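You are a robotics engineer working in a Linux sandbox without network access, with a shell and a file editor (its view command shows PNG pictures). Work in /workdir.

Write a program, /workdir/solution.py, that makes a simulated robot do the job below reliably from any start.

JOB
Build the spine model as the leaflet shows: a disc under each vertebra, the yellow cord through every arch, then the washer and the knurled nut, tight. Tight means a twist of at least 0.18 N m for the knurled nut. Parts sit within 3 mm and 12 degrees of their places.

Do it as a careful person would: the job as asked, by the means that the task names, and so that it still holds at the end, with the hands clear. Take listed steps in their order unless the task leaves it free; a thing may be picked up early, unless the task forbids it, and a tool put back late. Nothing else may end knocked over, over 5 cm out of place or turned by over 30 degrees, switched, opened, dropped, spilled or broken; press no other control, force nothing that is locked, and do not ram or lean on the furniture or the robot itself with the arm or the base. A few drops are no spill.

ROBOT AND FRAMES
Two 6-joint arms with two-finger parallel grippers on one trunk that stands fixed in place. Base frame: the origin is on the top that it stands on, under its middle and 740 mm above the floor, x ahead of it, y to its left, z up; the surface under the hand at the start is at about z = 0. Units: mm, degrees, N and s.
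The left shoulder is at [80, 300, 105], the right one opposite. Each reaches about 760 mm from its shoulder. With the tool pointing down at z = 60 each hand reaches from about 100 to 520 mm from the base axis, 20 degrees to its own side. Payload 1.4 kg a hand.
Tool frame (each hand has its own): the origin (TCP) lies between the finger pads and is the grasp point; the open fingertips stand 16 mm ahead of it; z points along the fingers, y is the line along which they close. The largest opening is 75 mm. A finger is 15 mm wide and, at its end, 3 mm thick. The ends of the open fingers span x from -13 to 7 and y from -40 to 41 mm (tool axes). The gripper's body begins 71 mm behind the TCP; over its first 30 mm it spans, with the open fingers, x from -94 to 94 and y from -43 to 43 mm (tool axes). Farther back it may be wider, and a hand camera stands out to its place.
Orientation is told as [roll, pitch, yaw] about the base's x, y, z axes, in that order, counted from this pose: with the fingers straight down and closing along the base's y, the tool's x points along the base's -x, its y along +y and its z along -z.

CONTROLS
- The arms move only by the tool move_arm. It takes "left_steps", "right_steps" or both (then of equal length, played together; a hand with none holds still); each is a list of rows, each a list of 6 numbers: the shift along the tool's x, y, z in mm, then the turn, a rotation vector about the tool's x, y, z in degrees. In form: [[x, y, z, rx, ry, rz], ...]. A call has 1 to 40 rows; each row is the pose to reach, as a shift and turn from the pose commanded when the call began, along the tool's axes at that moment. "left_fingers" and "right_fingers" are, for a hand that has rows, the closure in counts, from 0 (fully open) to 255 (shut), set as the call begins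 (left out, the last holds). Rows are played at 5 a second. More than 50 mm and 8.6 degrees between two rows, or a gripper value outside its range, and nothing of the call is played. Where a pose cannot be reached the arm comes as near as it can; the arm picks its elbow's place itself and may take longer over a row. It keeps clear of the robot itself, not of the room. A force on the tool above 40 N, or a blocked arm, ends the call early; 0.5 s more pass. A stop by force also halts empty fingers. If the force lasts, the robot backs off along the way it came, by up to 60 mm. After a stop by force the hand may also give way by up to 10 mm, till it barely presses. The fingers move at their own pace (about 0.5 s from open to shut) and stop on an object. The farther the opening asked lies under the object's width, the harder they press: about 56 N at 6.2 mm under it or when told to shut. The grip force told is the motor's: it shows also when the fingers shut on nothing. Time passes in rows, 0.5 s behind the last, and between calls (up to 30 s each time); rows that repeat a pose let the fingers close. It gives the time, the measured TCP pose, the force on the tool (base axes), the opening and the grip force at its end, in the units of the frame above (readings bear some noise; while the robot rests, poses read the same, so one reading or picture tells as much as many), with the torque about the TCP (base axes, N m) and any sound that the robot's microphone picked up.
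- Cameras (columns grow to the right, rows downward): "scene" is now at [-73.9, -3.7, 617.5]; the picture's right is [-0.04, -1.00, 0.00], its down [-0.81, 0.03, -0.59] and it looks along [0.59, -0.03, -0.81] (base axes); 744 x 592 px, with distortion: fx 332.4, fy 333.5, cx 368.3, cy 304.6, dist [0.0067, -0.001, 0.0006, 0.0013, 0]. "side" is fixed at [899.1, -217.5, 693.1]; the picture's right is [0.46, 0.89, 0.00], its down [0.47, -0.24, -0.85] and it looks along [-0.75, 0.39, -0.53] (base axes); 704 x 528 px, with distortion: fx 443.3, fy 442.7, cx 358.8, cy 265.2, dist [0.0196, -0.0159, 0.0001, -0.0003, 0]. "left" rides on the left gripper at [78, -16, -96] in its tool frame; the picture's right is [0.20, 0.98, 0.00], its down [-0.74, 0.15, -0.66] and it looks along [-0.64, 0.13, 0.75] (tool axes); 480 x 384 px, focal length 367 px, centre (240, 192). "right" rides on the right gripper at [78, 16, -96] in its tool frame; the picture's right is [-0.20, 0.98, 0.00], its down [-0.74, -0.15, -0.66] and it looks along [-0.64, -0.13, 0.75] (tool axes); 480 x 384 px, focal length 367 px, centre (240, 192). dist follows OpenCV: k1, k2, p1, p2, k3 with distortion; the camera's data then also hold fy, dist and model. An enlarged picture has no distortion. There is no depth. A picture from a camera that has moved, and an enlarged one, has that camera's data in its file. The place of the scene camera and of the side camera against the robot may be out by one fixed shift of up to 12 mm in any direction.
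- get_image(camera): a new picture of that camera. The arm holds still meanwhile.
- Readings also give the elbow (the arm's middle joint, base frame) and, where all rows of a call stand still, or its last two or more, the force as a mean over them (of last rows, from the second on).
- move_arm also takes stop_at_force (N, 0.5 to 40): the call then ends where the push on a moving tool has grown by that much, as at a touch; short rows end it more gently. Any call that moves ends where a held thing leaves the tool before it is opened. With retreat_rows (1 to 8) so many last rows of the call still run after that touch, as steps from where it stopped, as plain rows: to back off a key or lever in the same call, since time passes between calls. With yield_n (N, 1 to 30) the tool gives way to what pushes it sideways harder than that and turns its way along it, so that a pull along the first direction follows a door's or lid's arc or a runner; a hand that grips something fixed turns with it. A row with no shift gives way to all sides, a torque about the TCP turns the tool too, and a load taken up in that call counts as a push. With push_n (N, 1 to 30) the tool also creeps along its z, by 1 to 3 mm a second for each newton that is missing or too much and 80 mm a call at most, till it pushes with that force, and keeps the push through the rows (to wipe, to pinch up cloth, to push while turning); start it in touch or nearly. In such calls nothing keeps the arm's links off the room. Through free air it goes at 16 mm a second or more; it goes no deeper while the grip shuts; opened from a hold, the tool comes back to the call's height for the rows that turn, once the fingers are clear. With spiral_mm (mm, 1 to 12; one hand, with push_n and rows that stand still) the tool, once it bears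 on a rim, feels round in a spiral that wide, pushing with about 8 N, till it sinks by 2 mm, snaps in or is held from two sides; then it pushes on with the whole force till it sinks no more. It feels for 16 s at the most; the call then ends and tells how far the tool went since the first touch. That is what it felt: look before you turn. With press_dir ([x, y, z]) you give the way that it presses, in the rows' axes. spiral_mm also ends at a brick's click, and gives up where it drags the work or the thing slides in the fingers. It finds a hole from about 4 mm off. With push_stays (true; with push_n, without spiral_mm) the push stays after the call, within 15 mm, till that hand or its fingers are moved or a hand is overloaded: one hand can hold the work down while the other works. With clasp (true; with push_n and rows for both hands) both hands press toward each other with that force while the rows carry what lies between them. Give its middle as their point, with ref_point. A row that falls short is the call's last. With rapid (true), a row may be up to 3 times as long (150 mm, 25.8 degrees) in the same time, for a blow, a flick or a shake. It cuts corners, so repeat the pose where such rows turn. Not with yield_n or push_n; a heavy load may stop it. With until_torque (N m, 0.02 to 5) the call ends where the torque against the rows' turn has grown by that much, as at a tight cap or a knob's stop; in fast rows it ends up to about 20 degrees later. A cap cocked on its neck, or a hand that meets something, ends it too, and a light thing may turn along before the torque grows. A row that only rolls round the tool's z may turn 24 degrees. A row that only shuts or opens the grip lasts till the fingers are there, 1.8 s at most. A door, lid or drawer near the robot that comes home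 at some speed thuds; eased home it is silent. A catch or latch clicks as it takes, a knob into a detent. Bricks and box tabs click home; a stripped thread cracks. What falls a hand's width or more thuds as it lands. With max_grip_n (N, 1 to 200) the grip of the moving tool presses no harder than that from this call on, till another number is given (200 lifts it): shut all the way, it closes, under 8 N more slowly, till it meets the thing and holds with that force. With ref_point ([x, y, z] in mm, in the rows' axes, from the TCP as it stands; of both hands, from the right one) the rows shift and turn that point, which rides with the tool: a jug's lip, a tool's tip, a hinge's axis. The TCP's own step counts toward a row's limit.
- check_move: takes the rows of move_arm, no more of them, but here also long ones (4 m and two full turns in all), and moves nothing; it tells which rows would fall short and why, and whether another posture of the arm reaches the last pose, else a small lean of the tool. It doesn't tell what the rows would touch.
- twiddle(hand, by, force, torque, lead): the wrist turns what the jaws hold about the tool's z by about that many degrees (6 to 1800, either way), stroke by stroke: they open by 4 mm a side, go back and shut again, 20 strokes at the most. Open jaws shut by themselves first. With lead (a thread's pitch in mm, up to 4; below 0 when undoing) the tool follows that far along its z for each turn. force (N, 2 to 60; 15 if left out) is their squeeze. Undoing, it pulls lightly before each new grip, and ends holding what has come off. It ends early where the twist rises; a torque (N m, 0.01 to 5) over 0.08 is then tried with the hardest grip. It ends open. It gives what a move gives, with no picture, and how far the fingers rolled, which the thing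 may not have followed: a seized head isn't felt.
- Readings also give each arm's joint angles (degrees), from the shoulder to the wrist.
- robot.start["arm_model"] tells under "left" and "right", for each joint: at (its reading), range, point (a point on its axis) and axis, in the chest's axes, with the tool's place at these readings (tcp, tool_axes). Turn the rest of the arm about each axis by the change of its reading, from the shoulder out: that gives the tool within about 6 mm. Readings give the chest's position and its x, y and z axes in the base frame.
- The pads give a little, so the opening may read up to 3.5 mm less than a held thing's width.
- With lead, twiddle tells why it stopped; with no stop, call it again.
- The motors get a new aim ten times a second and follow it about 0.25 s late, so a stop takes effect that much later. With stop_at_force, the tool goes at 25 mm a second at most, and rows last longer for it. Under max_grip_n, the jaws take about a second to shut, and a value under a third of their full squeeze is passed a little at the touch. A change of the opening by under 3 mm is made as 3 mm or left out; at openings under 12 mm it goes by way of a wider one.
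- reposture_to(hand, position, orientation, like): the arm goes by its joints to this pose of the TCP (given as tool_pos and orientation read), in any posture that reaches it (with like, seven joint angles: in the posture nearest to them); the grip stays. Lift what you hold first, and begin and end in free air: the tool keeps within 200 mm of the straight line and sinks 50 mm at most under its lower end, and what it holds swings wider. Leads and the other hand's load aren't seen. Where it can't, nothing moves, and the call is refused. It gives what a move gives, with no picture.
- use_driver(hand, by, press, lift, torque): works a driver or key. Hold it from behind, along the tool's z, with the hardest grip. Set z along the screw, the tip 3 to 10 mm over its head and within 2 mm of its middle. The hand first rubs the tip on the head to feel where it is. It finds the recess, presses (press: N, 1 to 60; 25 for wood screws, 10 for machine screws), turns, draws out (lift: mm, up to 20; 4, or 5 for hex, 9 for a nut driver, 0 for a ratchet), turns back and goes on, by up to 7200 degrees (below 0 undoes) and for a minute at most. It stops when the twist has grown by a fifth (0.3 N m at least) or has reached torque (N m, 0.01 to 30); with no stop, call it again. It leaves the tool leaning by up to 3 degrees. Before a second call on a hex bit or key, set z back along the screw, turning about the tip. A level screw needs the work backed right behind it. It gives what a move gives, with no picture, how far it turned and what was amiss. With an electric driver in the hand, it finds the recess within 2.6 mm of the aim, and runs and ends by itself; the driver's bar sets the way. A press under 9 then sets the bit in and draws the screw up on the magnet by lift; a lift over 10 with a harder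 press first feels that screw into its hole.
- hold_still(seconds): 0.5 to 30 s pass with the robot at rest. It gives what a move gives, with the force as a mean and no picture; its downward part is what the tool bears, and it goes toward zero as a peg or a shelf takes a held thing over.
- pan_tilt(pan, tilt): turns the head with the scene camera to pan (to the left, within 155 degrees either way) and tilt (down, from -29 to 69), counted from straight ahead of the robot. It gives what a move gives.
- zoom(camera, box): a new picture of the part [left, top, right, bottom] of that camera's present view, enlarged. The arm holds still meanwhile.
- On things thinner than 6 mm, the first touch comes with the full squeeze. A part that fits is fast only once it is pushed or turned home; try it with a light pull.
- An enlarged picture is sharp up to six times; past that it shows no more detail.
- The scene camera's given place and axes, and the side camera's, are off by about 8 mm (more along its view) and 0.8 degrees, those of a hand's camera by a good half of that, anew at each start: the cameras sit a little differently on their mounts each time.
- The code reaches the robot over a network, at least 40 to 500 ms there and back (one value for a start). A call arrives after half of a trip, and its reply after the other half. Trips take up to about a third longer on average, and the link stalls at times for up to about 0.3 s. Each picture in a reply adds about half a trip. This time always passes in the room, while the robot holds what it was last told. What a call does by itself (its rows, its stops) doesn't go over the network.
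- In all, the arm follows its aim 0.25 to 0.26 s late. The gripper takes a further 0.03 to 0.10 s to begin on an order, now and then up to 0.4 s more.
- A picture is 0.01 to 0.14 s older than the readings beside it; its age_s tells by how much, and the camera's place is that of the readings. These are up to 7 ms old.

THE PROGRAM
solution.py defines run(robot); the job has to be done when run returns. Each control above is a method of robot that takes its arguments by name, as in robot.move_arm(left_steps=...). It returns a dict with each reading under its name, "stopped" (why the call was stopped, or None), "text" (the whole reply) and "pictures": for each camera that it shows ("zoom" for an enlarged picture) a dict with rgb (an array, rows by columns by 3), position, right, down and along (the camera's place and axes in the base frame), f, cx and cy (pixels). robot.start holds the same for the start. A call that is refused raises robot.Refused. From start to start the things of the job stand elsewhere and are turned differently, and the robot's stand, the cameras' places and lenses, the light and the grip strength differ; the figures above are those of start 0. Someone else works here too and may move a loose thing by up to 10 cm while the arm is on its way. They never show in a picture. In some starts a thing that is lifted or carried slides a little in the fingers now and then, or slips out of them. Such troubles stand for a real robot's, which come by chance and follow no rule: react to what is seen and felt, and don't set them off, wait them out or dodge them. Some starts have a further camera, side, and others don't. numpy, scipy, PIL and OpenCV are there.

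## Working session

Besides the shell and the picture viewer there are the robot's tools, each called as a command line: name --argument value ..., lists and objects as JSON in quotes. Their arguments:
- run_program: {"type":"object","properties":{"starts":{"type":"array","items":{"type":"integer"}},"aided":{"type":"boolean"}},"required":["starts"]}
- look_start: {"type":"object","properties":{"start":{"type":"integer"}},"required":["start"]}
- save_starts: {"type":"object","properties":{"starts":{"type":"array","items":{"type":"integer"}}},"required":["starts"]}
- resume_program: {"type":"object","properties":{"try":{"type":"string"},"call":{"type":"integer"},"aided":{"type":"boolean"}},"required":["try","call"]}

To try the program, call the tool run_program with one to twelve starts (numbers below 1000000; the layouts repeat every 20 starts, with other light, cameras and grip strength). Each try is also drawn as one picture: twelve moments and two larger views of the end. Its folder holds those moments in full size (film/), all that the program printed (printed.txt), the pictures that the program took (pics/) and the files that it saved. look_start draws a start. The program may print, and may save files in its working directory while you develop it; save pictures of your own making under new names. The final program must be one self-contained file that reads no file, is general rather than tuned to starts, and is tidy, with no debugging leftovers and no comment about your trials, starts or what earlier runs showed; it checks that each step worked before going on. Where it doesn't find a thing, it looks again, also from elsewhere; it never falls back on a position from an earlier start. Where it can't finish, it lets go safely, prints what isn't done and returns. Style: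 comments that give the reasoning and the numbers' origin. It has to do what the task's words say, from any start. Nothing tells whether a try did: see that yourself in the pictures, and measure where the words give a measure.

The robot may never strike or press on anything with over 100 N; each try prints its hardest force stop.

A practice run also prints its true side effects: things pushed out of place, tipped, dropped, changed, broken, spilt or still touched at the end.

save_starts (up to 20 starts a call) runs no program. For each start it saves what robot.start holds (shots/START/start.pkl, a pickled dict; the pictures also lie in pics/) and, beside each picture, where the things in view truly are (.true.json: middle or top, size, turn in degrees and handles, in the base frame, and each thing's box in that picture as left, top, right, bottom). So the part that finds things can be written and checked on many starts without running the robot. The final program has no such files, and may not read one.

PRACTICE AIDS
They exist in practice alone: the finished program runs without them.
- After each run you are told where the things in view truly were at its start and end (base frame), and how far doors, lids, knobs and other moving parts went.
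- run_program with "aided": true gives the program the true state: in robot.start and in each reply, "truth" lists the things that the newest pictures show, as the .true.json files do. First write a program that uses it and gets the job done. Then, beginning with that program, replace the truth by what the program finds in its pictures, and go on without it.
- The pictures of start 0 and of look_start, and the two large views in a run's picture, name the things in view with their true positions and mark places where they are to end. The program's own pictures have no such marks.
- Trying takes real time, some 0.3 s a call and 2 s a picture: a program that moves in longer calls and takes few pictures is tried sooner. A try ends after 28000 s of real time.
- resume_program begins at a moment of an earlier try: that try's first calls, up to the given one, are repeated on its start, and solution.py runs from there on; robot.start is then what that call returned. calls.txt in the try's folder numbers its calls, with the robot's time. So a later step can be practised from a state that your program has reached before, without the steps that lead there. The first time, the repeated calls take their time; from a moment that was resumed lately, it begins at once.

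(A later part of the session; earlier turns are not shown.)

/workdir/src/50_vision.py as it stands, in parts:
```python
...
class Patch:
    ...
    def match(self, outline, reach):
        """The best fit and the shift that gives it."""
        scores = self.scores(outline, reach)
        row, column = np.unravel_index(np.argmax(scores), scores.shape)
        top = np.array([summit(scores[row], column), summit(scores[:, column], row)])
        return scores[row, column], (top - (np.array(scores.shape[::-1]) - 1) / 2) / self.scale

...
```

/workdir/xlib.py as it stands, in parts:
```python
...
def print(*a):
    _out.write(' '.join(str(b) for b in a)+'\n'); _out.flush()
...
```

```bash
cd /workdir
pkill -f mem.txt; cat > t5.py <<'E'
import re,glob,sys,numpy as np
num=lambda s:[float(x) for x in re.findall(r'-?\d+\.?\d*',s)]
ok=[]
for d in sorted(glob.glob(f'runs/{sys.argv[1]}*')):
    for l in open(d+'/out.txt'):
        m=re.match(r'\[(\d+) (\d+)s\] (\S+) ?(.*)',l)
        if not m: continue
        n,t,tag,rest=m.groups()
        if tag=='fetch': what=rest[:3]+'.'+('l' if 'left' in rest else 'r')
        if tag=='beside': b=num(rest); low=[]
        if tag=='lower': low.append(num(rest))
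        if tag=='TROUBLE' and 'catches' in rest: print(d[14:],n,what,b[:2],'turn',np.round(b[3:6],1),'gap',b[6],'at',low[-1][0],low[-1][1:4],low[-1][4:])
        if tag=='seated' and low: ok.append(b[:2]+[b[6]]+low[0][1:4]); low=[]
ok=np.array(ok); print(len(ok),'ok: rms',np.sqrt((ok**2).mean(0)).round(2))
E
python3 t5.py 033
```

```text
1 146 dis.l [-0.38, 0.84] turn [-0.5 -0.3  0. ] gap 4.78 at 224.0 [0.07, 0.23, 13.17] [-0.8, -1.3, 3.7]
1 214 dis.l [-0.12, 0.13] turn [ 0.1  0.5 -0. ] gap 6.68 at 191.0 [0.5, -0.61, 28.48] [-1.1, 1.4, 8.2]
1 237 dis.l [-0.67, -0.01] turn [0.1 0.2 0. ] gap 2.78 at 191.0 [1.02, 0.32, 28.42] [-2.4, 0.9, 7.8]
1 387 blu.r [0.27, -0.49] turn [-0.1  0.7 -0.6] gap 5.79 at 191.0 [-0.37, -0.9, 29.4] [-2.8, -1.3, 10.1]
1 558 ora.l [-0.36, -0.38] turn [0.4 0.2 0.4] gap 10.72 at 191.0 [-0.21, 0.03, 29.41] [-2.9, 0.5, 9.6]
1 588 ora.l [-0.67, 0.67] turn [-0.6  0.4 -0.6] gap 4.45 at 191.0 [0.6, 0.71, 29.38] [-3.1, 0.3, 8.3]
22 356 ora.l [-0.47, -0.16] turn [-0.4  0.8  0.5] gap 7.43 at 191.0 [0.3, 1.03, 29.59] [-2.8, 2.1, 8.2]
22 404 dis.l [0.31, 0.19] turn [0.3 1.2 0. ] gap 4.49 at 224.0 [1.67, -1.58, 14.44] [-0.7, -0.2, 5.2]
22 488 was.l [0.37, 0.32] turn [-0.8  0.5  0. ] gap 5.16 at 217.0 [3.36, -3.37, 8.03] [2.3, -2.1, 1.8]
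24 209 blu.l [0.17, -0.49] turn [-0.3 -0.1  0.2] gap 5.85 at 191.0 [0.73, 0.26, 8.09] [-1.6, -0.1, 0.6]
25 337 ora.l [0.13, 0.03] turn [-0.5 -0.5  1.2] gap 6.63 at 191.0 [0.22, 0.81, 30.59] [-4.4, 1.5, 9.2]
25 364 ora.l [-0.06, 0.89] turn [-0.2 -0.2  0.5] gap 3.5 at 191.0 [0.09, 0.58, 30.59] [-3.9, 1.6, 10.1]
27 325 dis.l [-0.36, -0.02] turn [-0.  -0.9  0. ] gap 4.95 at 191.0 [0.31, 1.28, 29.92] [-3.8, 3.2, 9.8]
27 553 ora.l [-0.57, -0.04] turn [-0.9  0.1  0.8] gap 3.62 at 191.0 [-0.45, 0.95, 30.44] [-4.8, 1.9, 9.5]
27 579 ora.l [-0.12, 0.24] turn [ 0.3  0.2 -0.2] gap 3.73 at 224.0 [3.38, -2.35, 16.69] [-1.0, -1.9, 4.3]
29 173 dis.l [-0.02, -0.05] turn [ 0.1  0.3 -0. ] gap 4.47 at 191.0 [-0.82, -0.73, 30.62] [-3.5, 2.4, 8.1]
29 190 dis.l [-0.03, -0.08] turn [-0.3 -0.2 -0. ] gap 6.03 at 224.0 [0.36, -0.06, 14.47] [-0.8, -1.8, 4.2]
29 233 dis.l [-0.13, 0.27] turn [-0.6 -1.  -0. ] gap 5.45 at 191.0 [-0.03, 0.53, 29.89] [-2.5, 1.5, 7.1]
29 256 dis.l [-0.29, 0.13] turn [-0.1 -0.4  0. ] gap 3.03 at 224.0 [-0.03, -0.34, 14.91] [-1.3, -0.9, 5.2]
29 355 dis.r [-0.38, 0.21] turn [-0.   0.5  0. ] gap 5.22 at 191.0 [0.21, 0.29, 37.7] [-4.4, -4.0, 8.1]
29 463 dis.r [-0.35, -0.02] turn [ 0. -0. -0.] gap 5.08 at 224.0 [0.31, 0.65, 13.31] [-0.2, 0.0, 4.9]
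29 585 ora.l [0.04, 0.75] turn [0.2 0.3 0.1] gap 3.64 at 191.0 [0.44, -0.2, 30.16] [-2.8, 1.2, 9.7]
29 600 ora.l [-0.28, -0.27] turn [ 0.3 -0.6 -0.7] gap 8.61 at 191.0 [-0.65, -1.06, 9.52] [-0.8, -2.1, 2.1]
29 649 ora.l [-0.23, 0.43] turn [ 0.4 -0.4 -0.2] gap 4.01 at 191.0 [-0.18, 0.34, 30.77] [-4.7, 1.5, 9.4]
29 762 dis.l [-0.43, 0.21] turn [-0.8 -0.6  0. ] gap 9.07 at 191.0 [-0.24, 0.73, 29.97] [-4.0, 2.4, 9.7]
29 791 dis.l [-0.6, -0.13] turn [-0.2 -0.5 -0. ] gap 4.55 at 224.0 [-0.09, -0.61, 14.04] [-2.0, 0.3, 4.4]
29 829 dis.l [-0.25, 0.07] turn [-0.3 -0.2  0. ] gap 9.62 at 191.0 [1.85, -1.35, 8.27] [-1.3, -0.2, 0.8]
30 361 dis.r [0.17, 0.43] turn [ 0.2 -0.2 -0. ] gap 4.45 at 191.0 [0.77, -0.89, 29.08] [-4.7, -1.9, 9.0]
33 140 pur.r [0.18, 0.52] turn [-0.2  0.   0.3] gap 2.22 at 224.0 [1.03, 1.98, 14.75] [0.4, 1.8, 5.5]
33 218 blu.l [-0.26, -0.31] turn [-0.1 -0.9  0.6] gap 4.86 at 191.0 [0.57, 0.28, 30.68] [-4.2, 1.1, 8.7]
33 358 dis.r [0.63, 0.08] turn [-0.1  0.1 -0. ] gap 4.02 at 191.0 [-1.93, 0.38, 30.3] [-1.7, -1.8, 8.7]
34 177 dis.r [-0.18, -0.45] turn [ 0.7 -0.3 -0. ] gap 5.41 at 191.0 [0.0, 0.74, 28.44] [1.3, 0.9, 2.2]
34 384 ora.l [-0.22, 0.17] turn [-0.1 -0.4  0.2] gap 3.6 at 224.0 [0.73, 0.17, 14.1] [-1.4, -0.9, 3.4]
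36 212 blu.l [0.1, -0.15] turn [-0.3  0.2 -0.4] gap 4.73 at 224.0 [-0.86, -1.59, 13.75] [1.0, -1.0, 2.4]
36 256 dis.l [0.28, 0.15] turn [-0.4 -0.  -0. ] gap 7.05 at 224.0 [-0.39, -0.18, 9.75] [1.3, -2.1, 2.8]
36 400 ora.l [-0.07, 0.18] turn [ 0.1  0.  -0. ] gap 3.97 at 191.0 [0.58, 0.5, 29.74] [-4.6, -0.5, 8.4]
106 ok: rms [0.32 0.28 6.18 0.51 0.43 1.58]
```

```bash
cd /workdir; ls; wc -l src/*.py; cat harness.py; cat build.py
```

```text
build.py
cal1.py
cal2.py
calx.py
dev.py
e1.py
e2.py
e3.py
e4.py
e5.py
e6.py
ed.py
geo.py
geo2.py
harness.py
kin.py
kintest.py
kt
mont.py
mounts.pkl
o
pics
plan_pic.py
py
runs
shots
show.py
sm.py
solution.py
src
src_032
start0
t1.py
t2.py
t3.py
t4.py
t5.py
why.py
x1.py
x2.py
x3.py
x4.py
x5.py
x6.py
xa.py
xl.py
xlib.py
    90 src/10_head.py
   251 src/20_arm.py
   130 src/30_parts.py
   123 src/40_space.py
   491 src/50_vision.py
    58 src/60_calibration.py
   282 src/70_bench.py
   177 src/80_hands.py
   271 src/90_job.py
   162 src/92_nut.py
    67 src/95_run.py
  2102 total

# ---- dev harness
import pickle as _pickle, time as _time, traceback as _tb
np.set_printoptions(precision=2, suppress=True, linewidth=220)
_out = open('out.txt', 'w')
_state = {'n': _RESUME[0] if _RESUME else 0, 'clock': 0}
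def log(*a):
    _out.write('[%d %.0fs] ' % (_state['n'], _state['clock']) + ' '.join('%.2f' % b if isinstance(b, (float, np.floating)) else str(b) for b in a) + '\n'); _out.flush()
class _Proxy:
    def __init__(s, robot):
        s.robot = robot; s.start = robot.start; s.Refused = robot.Refused
        s.file = open('replay.pkl', 'wb'); s.keep('start', {'first': _state['n']}, robot.start)
    def keep(s, name, kw, r):
        r = dict(r)
        r['pictures'] = {k: {**p, 'rgb': cv2.imencode('.jpg', p['rgb'], [cv2.IMWRITE_JPEG_QUALITY, 97, cv2.IMWRITE_JPEG_SAMPLING_FACTOR, cv2.IMWRITE_JPEG_SAMPLING_FACTOR_444])[1]} for k, p in (r.get('pictures') or {}).items()}
        _pickle.dump((name, kw, r), s.file); s.file.flush()
    def __getattr__(s, name):
        def f(**kw):
            try: r = getattr(s.robot, name)(**kw)
            except s.robot.Refused as e:
                s.keep(name, kw, {'refused': str(e)}); raise
            _state['n'] += 1; _state['clock'] = r.get('clock', _state['clock']); s.keep(name, kw, r); return r
        return f
def checkpoint(job):
    with open('states.pkl', 'ab') as f: _pickle.dump((_state['n'], _freeze(job)), f)
    log('checkpoint')
_run = run
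def run(robot):
    t = _time.process_time()
    try:
        if _RESUME:
            import base64
            resume(_thaw(base64.b64decode(_RESUME[1]), _Proxy(robot)))
        else: _run(_Proxy(robot))
    except Exception: log(_tb.format_exc()); print('CRASH')
    log('cpu', _time.process_time() - t)
"""python3 build.py [dev|final] [experiment.py] [run:call]: join src/*.py into solution.py; lines with log( are dev only"""
import sys,glob,re,pickle,base64
s=''.join(open(f).read() for f in sorted(glob.glob('/workdir/src/*.py')))
if sys.argv[1]=='final':
    s=''.join(l for l in s.splitlines(True) if not re.match(r'\s*(log|show|checkpoint)\(',l))
    s=s.rstrip()+'\n'
else:
    res=None
    s+='\ndef resume(job): job.build(); job.withdraw()\n'
    for f in sys.argv[2:]:
        if ':' in f:
            run,call=f.split(':'); h=open(f'/workdir/runs/{run}/states.pkl','rb')
            while not res:
                n,blob=pickle.load(h)
                if n==int(call): res=(n,base64.b64encode(blob).decode())
        else: s+='\n'+open(f).read()
    s+=f'\n_RESUME = {res!r}\n'+open('/workdir/show.py').read()+open('/workdir/harness.py').read()
compile(s,'solution.py','exec'); open('/workdir/solution.py','w').write(s); print(len(s.splitlines()),'lines')
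```

```bash
cd /workdir; cat src/10_head.py src/20_arm.py src/30_parts.py
```

```text
"""Build the spine model: discs and vertebrae onto the rod, then washer and nut.

Units are mm, degrees, N and N m; poses are 4 x 4 matrices in the base frame.
"""
from contextlib import suppress
from functools import cached_property

import cv2
import numpy as np
from scipy import ndimage
from scipy.optimize import least_squares
from scipy.spatial import cKDTree
from scipy.spatial.distance import cdist
from scipy.spatial.transform import Rotation

UP = np.array([0.0, 0.0, 1.0])


class Trouble(Exception):
    """A step did not work out; the caller may look again and retry."""


# ---------------------------------------------------------------- geometry

def unit(v):
    return v / np.maximum(np.linalg.norm(v, axis=-1, keepdims=True), 1e-9)


def wrap(angle):
    return (angle + 180.0) % 360.0 - 180.0


def level(azimuth):
    """The horizontal unit vector with this azimuth."""
    a = np.radians(azimuth)
    return np.stack([np.cos(a), np.sin(a), 0 * a], axis=-1)


def bearing(v):
    return np.degrees(np.arctan2(v[1], v[0]))


def rigid(shift=(0, 0, 0), turn=(0, 0, 0)):
    """The pose with this shift and rotation vector."""
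    pose = np.eye(4)
    pose[:3, :3] = Rotation.from_rotvec(turn, degrees=True).as_matrix()
    pose[:3, 3] = shift
    return pose


def turn_of(pose):
    return Rotation.from_matrix(pose[..., :3, :3]).as_rotvec(degrees=True)


def apply(pose, points):
    return np.asarray(points, float) @ pose[:3, :3].T + pose[:3, 3]


def moved(pose, shift):
    return rigid(shift) @ pose


def turned(pose, turn, centre):
    """The pose after a turn about a point, both given in the base frame."""
    return rigid(centre, turn) @ rigid(-np.asarray(centre)) @ pose


def tool_pose(position, roll_pitch_yaw):
    pose = rigid(position)
    pose[:3, :3] = Rotation.from_euler('xyz', roll_pitch_yaw, degrees=True).as_matrix() * [-1, 1, -1]
    return pose


def hand_pose(position, tilt, azimuth):
    """Jaws closing level; the fingers lean from straight down toward the azimuth."""
    return tool_pose(position, [0, -tilt, azimuth])


def heading(pose):
    """The azimuth of a hand's pose."""
    return wrap(bearing(pose[:3, 1]) - 90)


def between(start, end, count):
    """Poses on the straight way from start to end, both included."""
    turn = turn_of(end @ np.linalg.inv(start))
    shift = end[:3, 3] - start[:3, 3]
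    return np.array([moved(turned(start, s * turn, start[:3, 3]), s * shift)
                     for s in np.linspace(0, 1, count)])


# -------------------------------------------------------------------- arms

JOINTS = [0, 1, 3, 4, 5, 6]     # the third of the seven listed joints is a dummy
# Friction leaves a motor this far behind its aim, and a link is a further PLAY behind
# its motor (degrees; measured by reversing each joint and watching with the hand camera).
LAG = np.array([0.2, 0.4, 0.4, 0.7, 0.5, 0.4])
PLAY = np.array([0.15, 0.0, 0.0, 0.05, 0.13, 0.1])
# N m for each radian that a motor is kept from its aim (from the force read while pressing).
STIFFNESS = np.array([80.0, 80.0, 80.0, 10.0, 10.0, 10.0])


class Link:
    """The connection to the robot; it keeps the newest readings."""

    def __init__(self, robot):
        self.robot = robot
        self.reply = robot.start

    def call(self, control, **arguments):
        try:
            reply = getattr(self.robot, control)(**arguments)
        except self.robot.Refused as refusal:
            raise Trouble(f'{control} was refused: {refusal}') from None
        self.reply = {**self.reply, 'stopped': None, **reply}
        return reply


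class Arm:
    """Kinematics and motion of one arm, in true joint angles.

    The true angles differ from the read ones by an offset that the calibration finds.
    Commands lead the wanted angles by the friction lag, so the soft arm keeps to its path.
    """

    def __init__(self, link, name):
        self.link, self.name = link, name
        self.side = 1 if name == 'left' else -1
        start = link.robot.start
        model = start['arm_model'][name]
        chest = rigid(start['chest position'])
        chest[:3, :3] = np.transpose(start['chest axes'])
        self.home = np.array(model['at'])[JOINTS]
        self.range = np.array(model['range'])[JOINTS]
        self.points = apply(chest, np.array(model['point'])[JOINTS])
        self.axes = unit(np.array(model['axis'])[JOINTS] @ chest[:3, :3].T)
        tool = rigid(model['tcp'])
        tool[:3, :3] = Rotation.from_matrix(np.transpose(model['tool_axes'])).as_matrix()
        self.tool = chest @ tool
        self.twists = np.zeros((6, 4, 4))
        self.twists[:, :3, :3] = np.cross(np.eye(3), self.axes[:, None])
        self.twists[:, :3, 3] = np.cross(self.points, self.axes)
        self.offset = np.zeros(6)       # true minus read angles
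        self.bias = np.zeros(6)         # middle of the friction band
        self.lag = LAG.copy()           # half its width
        self.doubt = np.tile(np.diag([0.4, 0.2]) ** 2, (6, 1, 1))       # covariance of these two
        self.lean = np.zeros(6)         # where in that band each command stands, -1 to 1
        self.slack = np.zeros(6)        # how far each link trails its motor
        self.load = None                # the held part and its pose in the tool frame
        self.read = self.motor_angles()
        self.command, self.aim = None, self.q

    def links(self, q):
        """How each link has moved from the model's posture; q may hold many postures."""
        turn = np.radians(q - self.home)[..., None, None]
        out = np.eye(4) + np.sin(turn) * self.twists + (1 - np.cos(turn)) * (self.twists @ self.twists)
        for j in range(1, 6):
            out[..., j, :, :] = out[..., j - 1, :, :] @ out[..., j, :, :]
        return out

    def fk(self, q):
        return self.links(q)[..., 5, :, :] @ self.tool

    def rates(self, links):
        """The TCP's shift and the tool's turn for a radian of each joint."""
        axes = np.einsum('njab,jb->nja', links[..., :3, :3], self.axes)
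        points = np.einsum('njab,jb->nja', links[..., :3, :3], self.points) + links[..., :3, 3]
        return np.cross(axes, (links[:, 5] @ self.tool)[:, None, :3, 3] - points), axes

    def toward(self, q, goal, damping):
        """A damped least-squares step from postures toward poses, and by how much they miss these."""
        links = self.links(q)
        now = links[:, 5] @ self.tool
        # A radian counts like 200 mm, about the length of the hand.
        miss = np.c_[goal[:, :3, 3] - now[:, :3, 3], 200 * np.radians(turn_of(goal @ np.linalg.inv(now)))]
        shifts, axes = self.rates(links)
        rates = np.concatenate([shifts, 200 * axes], axis=2)
        step = np.linalg.solve(rates @ rates.transpose(0, 2, 1) + damping ** 2 * np.eye(6), rates @ miss[..., None])
        return np.degrees(step[..., 0]), miss

    def ik(self, poses, seed=None):
        """Postures for the poses, and how many degrees each stays inside the joint ranges."""
        goal = np.reshape(poses, (-1, 4, 4))
        q = np.tile(self.home if seed is None else seed, (len(goal), 1))
        if seed is None:
            away = (goal[:, :3, 3] - 150 * goal[:, :3, 2] - self.points[0]).T
            q[:, 0] = bearing(away) * np.sign(self.axes[0, 2])
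            q[:, 5] = wrap(bearing(away) - bearing(goal[:, :3, 1].T) + 90) * np.sign(-self.axes[5, 2])
        for _ in range(40):
            step, miss = self.toward(q, goal, 5)
            if np.abs(miss).max() < 0.005:
                break
            q += step * np.minimum(1, 20 / (np.abs(step).max(axis=1, keepdims=True) + 1e-9))
        room = np.where(np.abs(miss).max(axis=1) < 0.3, self.room(q), -99.0)
        return (q, room) if np.ndim(poses) == 3 else (q[0], room[0])

    def room(self, q):
        """Degrees left to the nearest joint limit, for the true and for the read angles."""
        low = self.range[:, 0] + np.maximum(self.offset, 0)
        high = self.range[:, 1] + np.minimum(self.offset, 0)
        return np.minimum(q - low, high - q).min(axis=-1)

    def reading(self, what):
        return self.link.reply[f'{self.name}_{what}']

    def motor_angles(self):
        """The joints' readings (good to 1 mrad), bettered by that of the tool's pose (good to 0.1 mm)."""
        angles = np.array(self.reading('joint angles'))[JOINTS]
        pose = tool_pose(self.reading('tool_pos'), self.reading('orientation'))
        return angles + self.toward(angles[None], pose[None], 100)[0][0]

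    @property
    def q(self):
        return self.read - self.slack + self.offset

    @property
    def pose(self):
        return self.fk(self.q)

    @property
    def width(self):
        return self.reading('width')

    def update(self):
        read = self.motor_angles()
        self.slack = np.clip(self.slack + read - self.read, -PLAY, PLAY)
        self.read = read

    def resync(self):
        """Make the commanded pose known again, which a cut-short call leaves open."""
        self.update()
        here = self.fk(self.read)
        angles = Rotation.from_matrix(here[:3, :3] * [-1, 1, -1]).as_euler('xyz', degrees=True)
        self.command = self.read.copy()
        try:
            self.link.call('reposture_to', hand=self.name, position=here[:3, 3].tolist(),
                           orientation=angles.tolist(), like=np.insert(self.read, 2, 0).tolist())
        except Trouble:
            # Refused close to the other arm; then the command is still about one lag ahead.
            self.command += self.bias + self.lean * self.lag
        self.update()
        self.lean = np.clip((self.command - self.read - self.bias) / self.lag, -1, 1)
        self.aim = self.q

    def play(self, path, trim=True, **options):
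        """Run through the postures, a row each.

        With trim, what is left of the error corrects later commands; it must be off
        whenever the hand may bear on something, or the push would keep growing.
        """
        if self.command is None:
            self.resync()
        commands, before = [], self.q
        for q in path:
            # A joint that turns back by 0.1 degree has its command cross the whole band.
            self.lean = np.clip(self.lean + (q - self.aim) / 0.05, -1, 1)
            self.aim = q
            commands.append(q - self.offset + self.bias + self.lean * (self.lag + PLAY))
        rows, last = [], self.command
        for command in commands:
            step = np.linalg.inv(self.fk(last)) @ self.fk(command)
            parts = int(max(np.linalg.norm(step[:3, 3]) / 48, np.linalg.norm(turn_of(step)) / 8.2)) + 1
            rows.extend(np.linspace(last, command, parts + 1)[1:])
            last = command
        # A row's turn is told from the call's start, so a call must stay well under 180 degrees.
        while rows:
            steps = np.linalg.inv(self.fk(self.command)) @ self.fk(np.array(rows[:40]))
            turns = turn_of(steps)
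            count = np.argmax(np.r_[np.linalg.norm(turns, axis=1) > 150, True])
            steps = np.c_[steps[:, :3, 3], turns][:count]
            reply = self.link.call('move_arm', **{self.name + '_steps': steps.tolist()}, **options)
            self.command, rows = rows[count - 1], rows[count:]
            self.update()
            why = reply['stopped'] or next((key for key in reply if 'out of reach' in key), None)
            if why:
                self.resync()
                raise Trouble(f'the {self.name} arm stopped: {why}')
        # Bias and lag drift with the posture, by about 0.2 and 0.06 degree over 40 degrees.
        self.doubt += np.diag([0.2, 0.06]) ** 2 * (np.abs(self.q - before).max() + 1) / 40
        if trim:
            self.trim()

    def trim(self):
        """Share the error left on each joint between its bias and its lag (a Kalman step)."""
        weights = np.c_[np.ones(6), self.lean] * (np.abs(self.lean) > 0.99)[:, None]
        spread = np.einsum('jab,jb->ja', self.doubt, weights)
        gain = spread / ((spread * weights).sum(axis=1, keepdims=True) + 0.03 ** 2)
        log('trim', self.name, self.q, self.lean, self.command - self.read, self.aim - self.q)
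        change = gain * (self.aim - self.q)[:, None]
        # One odd reading must not spoil a lag; with the elbow nearly straight they are all odd.
        lag = np.clip(self.lag + np.clip(change[:, 1], -0.12, 0.12) * (self.q[2] > 50), 0.03, 1.4)
        self.bias = np.clip(self.bias + (change * weights).sum(axis=1) - self.lean * (lag - self.lag), -2.5, 2.5)
        self.lag = lag
        self.doubt -= gain[:, :, None] * spread[:, None, :]
        self.aim = self.q

    def follow(self, postures, speed=150.0, **options):
        """Go through the postures at about this many mm/s, easing in and out."""
        way = np.vstack([self.aim, postures])
        poses = self.fk(way)
        steps = np.linalg.inv(poses[:-1]) @ poses[1:]
        # A degree of the hand or of a joint takes as long as 5 or 3.5 mm of travel.
        length = np.max([np.linalg.norm(steps[:, :3, 3], axis=1), 5 * np.linalg.norm(turn_of(steps), axis=1),
                         3.5 * np.abs(np.diff(way, axis=0)).max(axis=1)], axis=0)
        along = np.r_[0, np.cumsum(length + 1e-6)]
        count = int(along[-1] / (0.2 * speed)) + 1
        pace = np.convolve(np.ones(count), [1, 1, 1] if along[-1] > 10 else [1])
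        at = along[-1] * np.cumsum(pace) / pace.sum()
        self.play(np.array([np.interp(at, along, joint) for joint in way.T]).T, **options)

    def line(self, goal):
        """Postures along the straight way to a pose."""
        postures, room = self.ik(between(self.fk(self.aim), goal, 9)[1:], self.aim)
        if room.min() < 0.5:
            raise Trouble(f'the {self.name} arm cannot reach along its way')
        return postures

    def slide(self, goal, speed=80.0, **options):
        self.follow(self.line(goal), speed, **options)

    def press(self, pose, force):
        """Bear straight down on what the tool meets in this pose; the soft joints act as springs."""
        q = self.line(pose)[-1]
        levers = self.rates(self.links(q[None]))[0][0, :, 2] / 1000
        self.follow([q, q - np.degrees(force * levers / STIFFNESS)], 25, trim=False)

    def fingers(self, counts, rows=3, **options):
        """Work the fingers while the arm holds its command."""
        if self.command is None:
            self.resync()
        self.link.call('move_arm', **{self.name + '_steps': [[0] * 6] * rows,
                                      self.name + '_fingers': int(counts)}, **options)
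        self.update()

    def open_to(self, width):
        self.fingers(counts_for(width))


def counts_for(width):
    """The crank makes the opening a curved function of the counts (read off the gripper)."""
    return int(np.interp(width, [0, 22, 37, 41, 51, 75], [255, 180, 130, 115, 80, 0]))

# ------------------------------------------------------------------ shapes

# Sizes were measured in enlarged pictures. A part's origin is the bottom of its hole;
# a vertebra's x axis points to its arch. The stand's origin is under the rod, on the
# mat, and its x axis points to the cord.
MAT_TOP, MAT_HALF = 10.0, np.array([150.0, 270.0])
ROD_RADIUS, ROD_TOP, SEAT = 3.0, 238.0, 62.0
THREAD_RADIUS, THREAD_START, PITCH = 2.7, 220.0, 1.0
NUT_RESTS = ROD_TOP - 11        # the nut slides this far down before its thread takes
CORD_RADIUS, CORD_TOP, CORD_BEHIND = 5.0, 216.0, 30.5
CORD_TIP = np.array([CORD_BEHIND, 0, CORD_TOP])
BASE_HALF, BASE_TOP, BASE_BEHIND = 65.0, 12.0, 12.5


class Shape:
    """Upright elliptic drums (half axes, bottom, top), rods (ends, radius) and boxes."""

    def __init__(self, drums=(), rods=(), boxes=()):
        self.drums, self.boxes = drums, [np.array(box, float) for box in boxes]
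        self.starts, self.ends, self.radii = (np.array([rod[k] for rod in rods], float) for k in range(3))
        corners = [[s * a, s * b, z] for a, b, *heights in drums for z in heights for s in (-1, 1)]
        corners += [end + s * r for *ends, r in zip(self.starts, self.ends, self.radii)
                    for end in ends for s in (-1, 1)]
        corners += [corner for box in self.boxes for corner in box]
        self.low, self.high = np.min(corners, axis=0), np.max(corners, axis=0)

    def distance(self, p):
        """Distance of points from the surface, below zero inside."""
        found = []
        for a, b, bottom, top in self.drums:
            radial = np.hypot(p[:, 0], p[:, 1]) * (1 - 1 / (np.hypot(p[:, 0] / a, p[:, 1] / b) + 1e-9))
            found.append(beyond(np.c_[radial, np.maximum(bottom - p[:, 2], p[:, 2] - top)]))
        for low, high in self.boxes:
            found.append(beyond(np.maximum(low - p, p - high)))
        if len(self.radii):
            along = self.ends - self.starts
            apart = p[:, None] - self.starts
            share = np.clip((apart * along).sum(axis=2) / ((along ** 2).sum(axis=1) + 1e-9), 0, 1)
            found.append((np.linalg.norm(apart - share[..., None] * along, axis=2) - self.radii).min(axis=1))
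        return np.min(found, axis=0)

    @cached_property
    def balls(self):
        """Balls (centre, radius) that stand for the shape where it is carried or hides something."""
        ring = level(np.arange(0, 360, 22.5))
        out = [[*spot, r] for start, end, r in zip(self.starts, self.ends, self.radii)
               for spot in np.linspace(start, end, int(np.linalg.norm(end - start) / (1.5 * r)) + 2)]
        for a, b, bottom, top in self.drums:
            r = min(a, (top - bottom) / 2)
            out += [[*(spot * [a - 2, b - 2, 0] + z * UP), 2] for z in (bottom + 2, top - 2) for spot in ring]
            out += [[*(spot * [a - r, b - r, 0] + (top - r) * UP), r] for spot in ring[::2]]
        return np.array(out)


def beyond(gaps):
    return np.linalg.norm(np.maximum(gaps, 0), axis=-1) + np.minimum(gaps.max(axis=-1), 0)


class Kind:
    """A sort of part. Its body is made of convex pieces, each a list of rings (inset, z)."""

    def __init__(self, name, half_axes, pieces, tone, rods=(), hole=3.75, hue=None):
        self.name, self.half_axes, self.pieces = name, np.array(half_axes), pieces
        self.tone, self.hole, self.hue = np.array(tone, np.float32), hole, hue
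        self.radius, self.height = half_axes[1], pieces[-1][-1][1]
        self.shape = Shape([(*(self.half_axes - min(rings)[0]), rings[0][1], rings[-1][1]) for rings in pieces], rods)


def hue_tone(hue):
    """Weights of the log colour channels under which this hue stands out."""
    return 0.8 * np.cos(np.radians(2 * hue - np.array([0, 120, 240])))


def vertebra(colour, half_width, wing, hue):
    rods = [((44, 0, 10), (67, 0, 7), 3.3), ((44, 0, 10), (67, 0, 13), 3.3)]
    for s in (-1, 1):
        joint = (28, 15.7 * s, 14)
        rods += [((12, 14 * s, 14), joint, 3.5), (joint, (44, 0, 10), 5), (joint, (34, wing * s, 16), 3.5),
                 (joint, (39.6, 15.8 * s, 24), 3.9), ((44, 4 * s, 10), (44, 9 * s, 7), 3.5)]
    body = [[(1, 0), (0, 1.5), (2.5, 11.5)], [(2.5, 11.5), (0, 21.5), (1, 23)]]
    return Kind(colour + ' vertebra', (18.3, half_width), body, hue_tone(hue), rods, hue=hue)


DISC = Kind('disc', (20.5, 20.5), [[(1.5, 0), (0.4, 2), (0, 4), (0.4, 6), (1.5, 8)]], (0.6, 0.2, 0.2))
WASHER = Kind('washer', (13, 13), [[(0, 0), (0, 4)]], (0, 0, 0))
NUT = Kind('nut', (13.7, 13.7), [[(5.7, 0), (5.7, 4)], [(1, 4), (0, 5), (0, 14), (1, 15)]], (-0.33,) * 3, hole=3.3)
# From the bottom up, as the leaflet numbers them; the hue is OpenCV's, 0 to 180.
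VERTEBRAE = [vertebra('purple', 24.5, 36.3, 138), vertebra('blue', 24.0, 38.3, 109),
             vertebra('green', 23.4, 41.1, 68), vertebra('orange', 22.6, 37.4, 11),
             vertebra('red', 21.7, 32.3, 0)]
ORDER = [kind for bone in VERTEBRAE for kind in (DISC, bone)] + [WASHER, NUT]

ROD = Shape(rods=[((0, 0, SEAT), (0, 0, ROD_TOP - 1), ROD_RADIUS)])
CORD = Shape(rods=[((CORD_BEHIND, 0, SEAT - 15), (CORD_BEHIND, 0, CORD_TOP - CORD_RADIUS), CORD_RADIUS)])
PEDESTAL = Shape(drums=[(24, 28, 0, SEAT)], rods=[((8, -33, 43), (8, 33, 43), 13)],
                 boxes=[[(BASE_BEHIND - BASE_HALF, -BASE_HALF, 0), (BASE_BEHIND + BASE_HALF, BASE_HALF, BASE_TOP)]])

# What stands round the job. The leaflet (A3, on two fins) and the equipment have their origins at
# the foot of the side that faces the mat; the cloth is in the mat's frame, the post in the robot's.
LEAFLET_LEAN = 30.0
LEAFLET = Shape(boxes=[[(-2, -210, 0), (6, 210, 305)], [(0, -160, 0), (130, 160, 230)]])
EQUIPMENT = Shape(boxes=[[(-170, -400, -10), (420, -5, 100)]])
CLOTH = Shape(rods=[((190, 425, -10), (210, 425, -10), 120)])
POST = Shape(rods=[((0, 0, 0), (0, 0, 50), 55), ((0, 0, 50), (-60, 0, 600), 40)])


class Part:
    def __init__(self, kind, pose):
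        self.kind, self.pose = kind, pose

    @property
    def place(self):
        return self.pose[:3, 3]

    @property
    def top(self):
        return apply(self.pose, self.kind.height * UP)

    def with_top(self, top):
        return Part(self.kind, moved(self.pose, top - self.top))

    @property
    def yaw(self):
        return bearing(self.pose[:3, 0])

    @property
    def slope(self):
        return np.degrees(np.arccos(min(1, self.pose[2, 2])))
```

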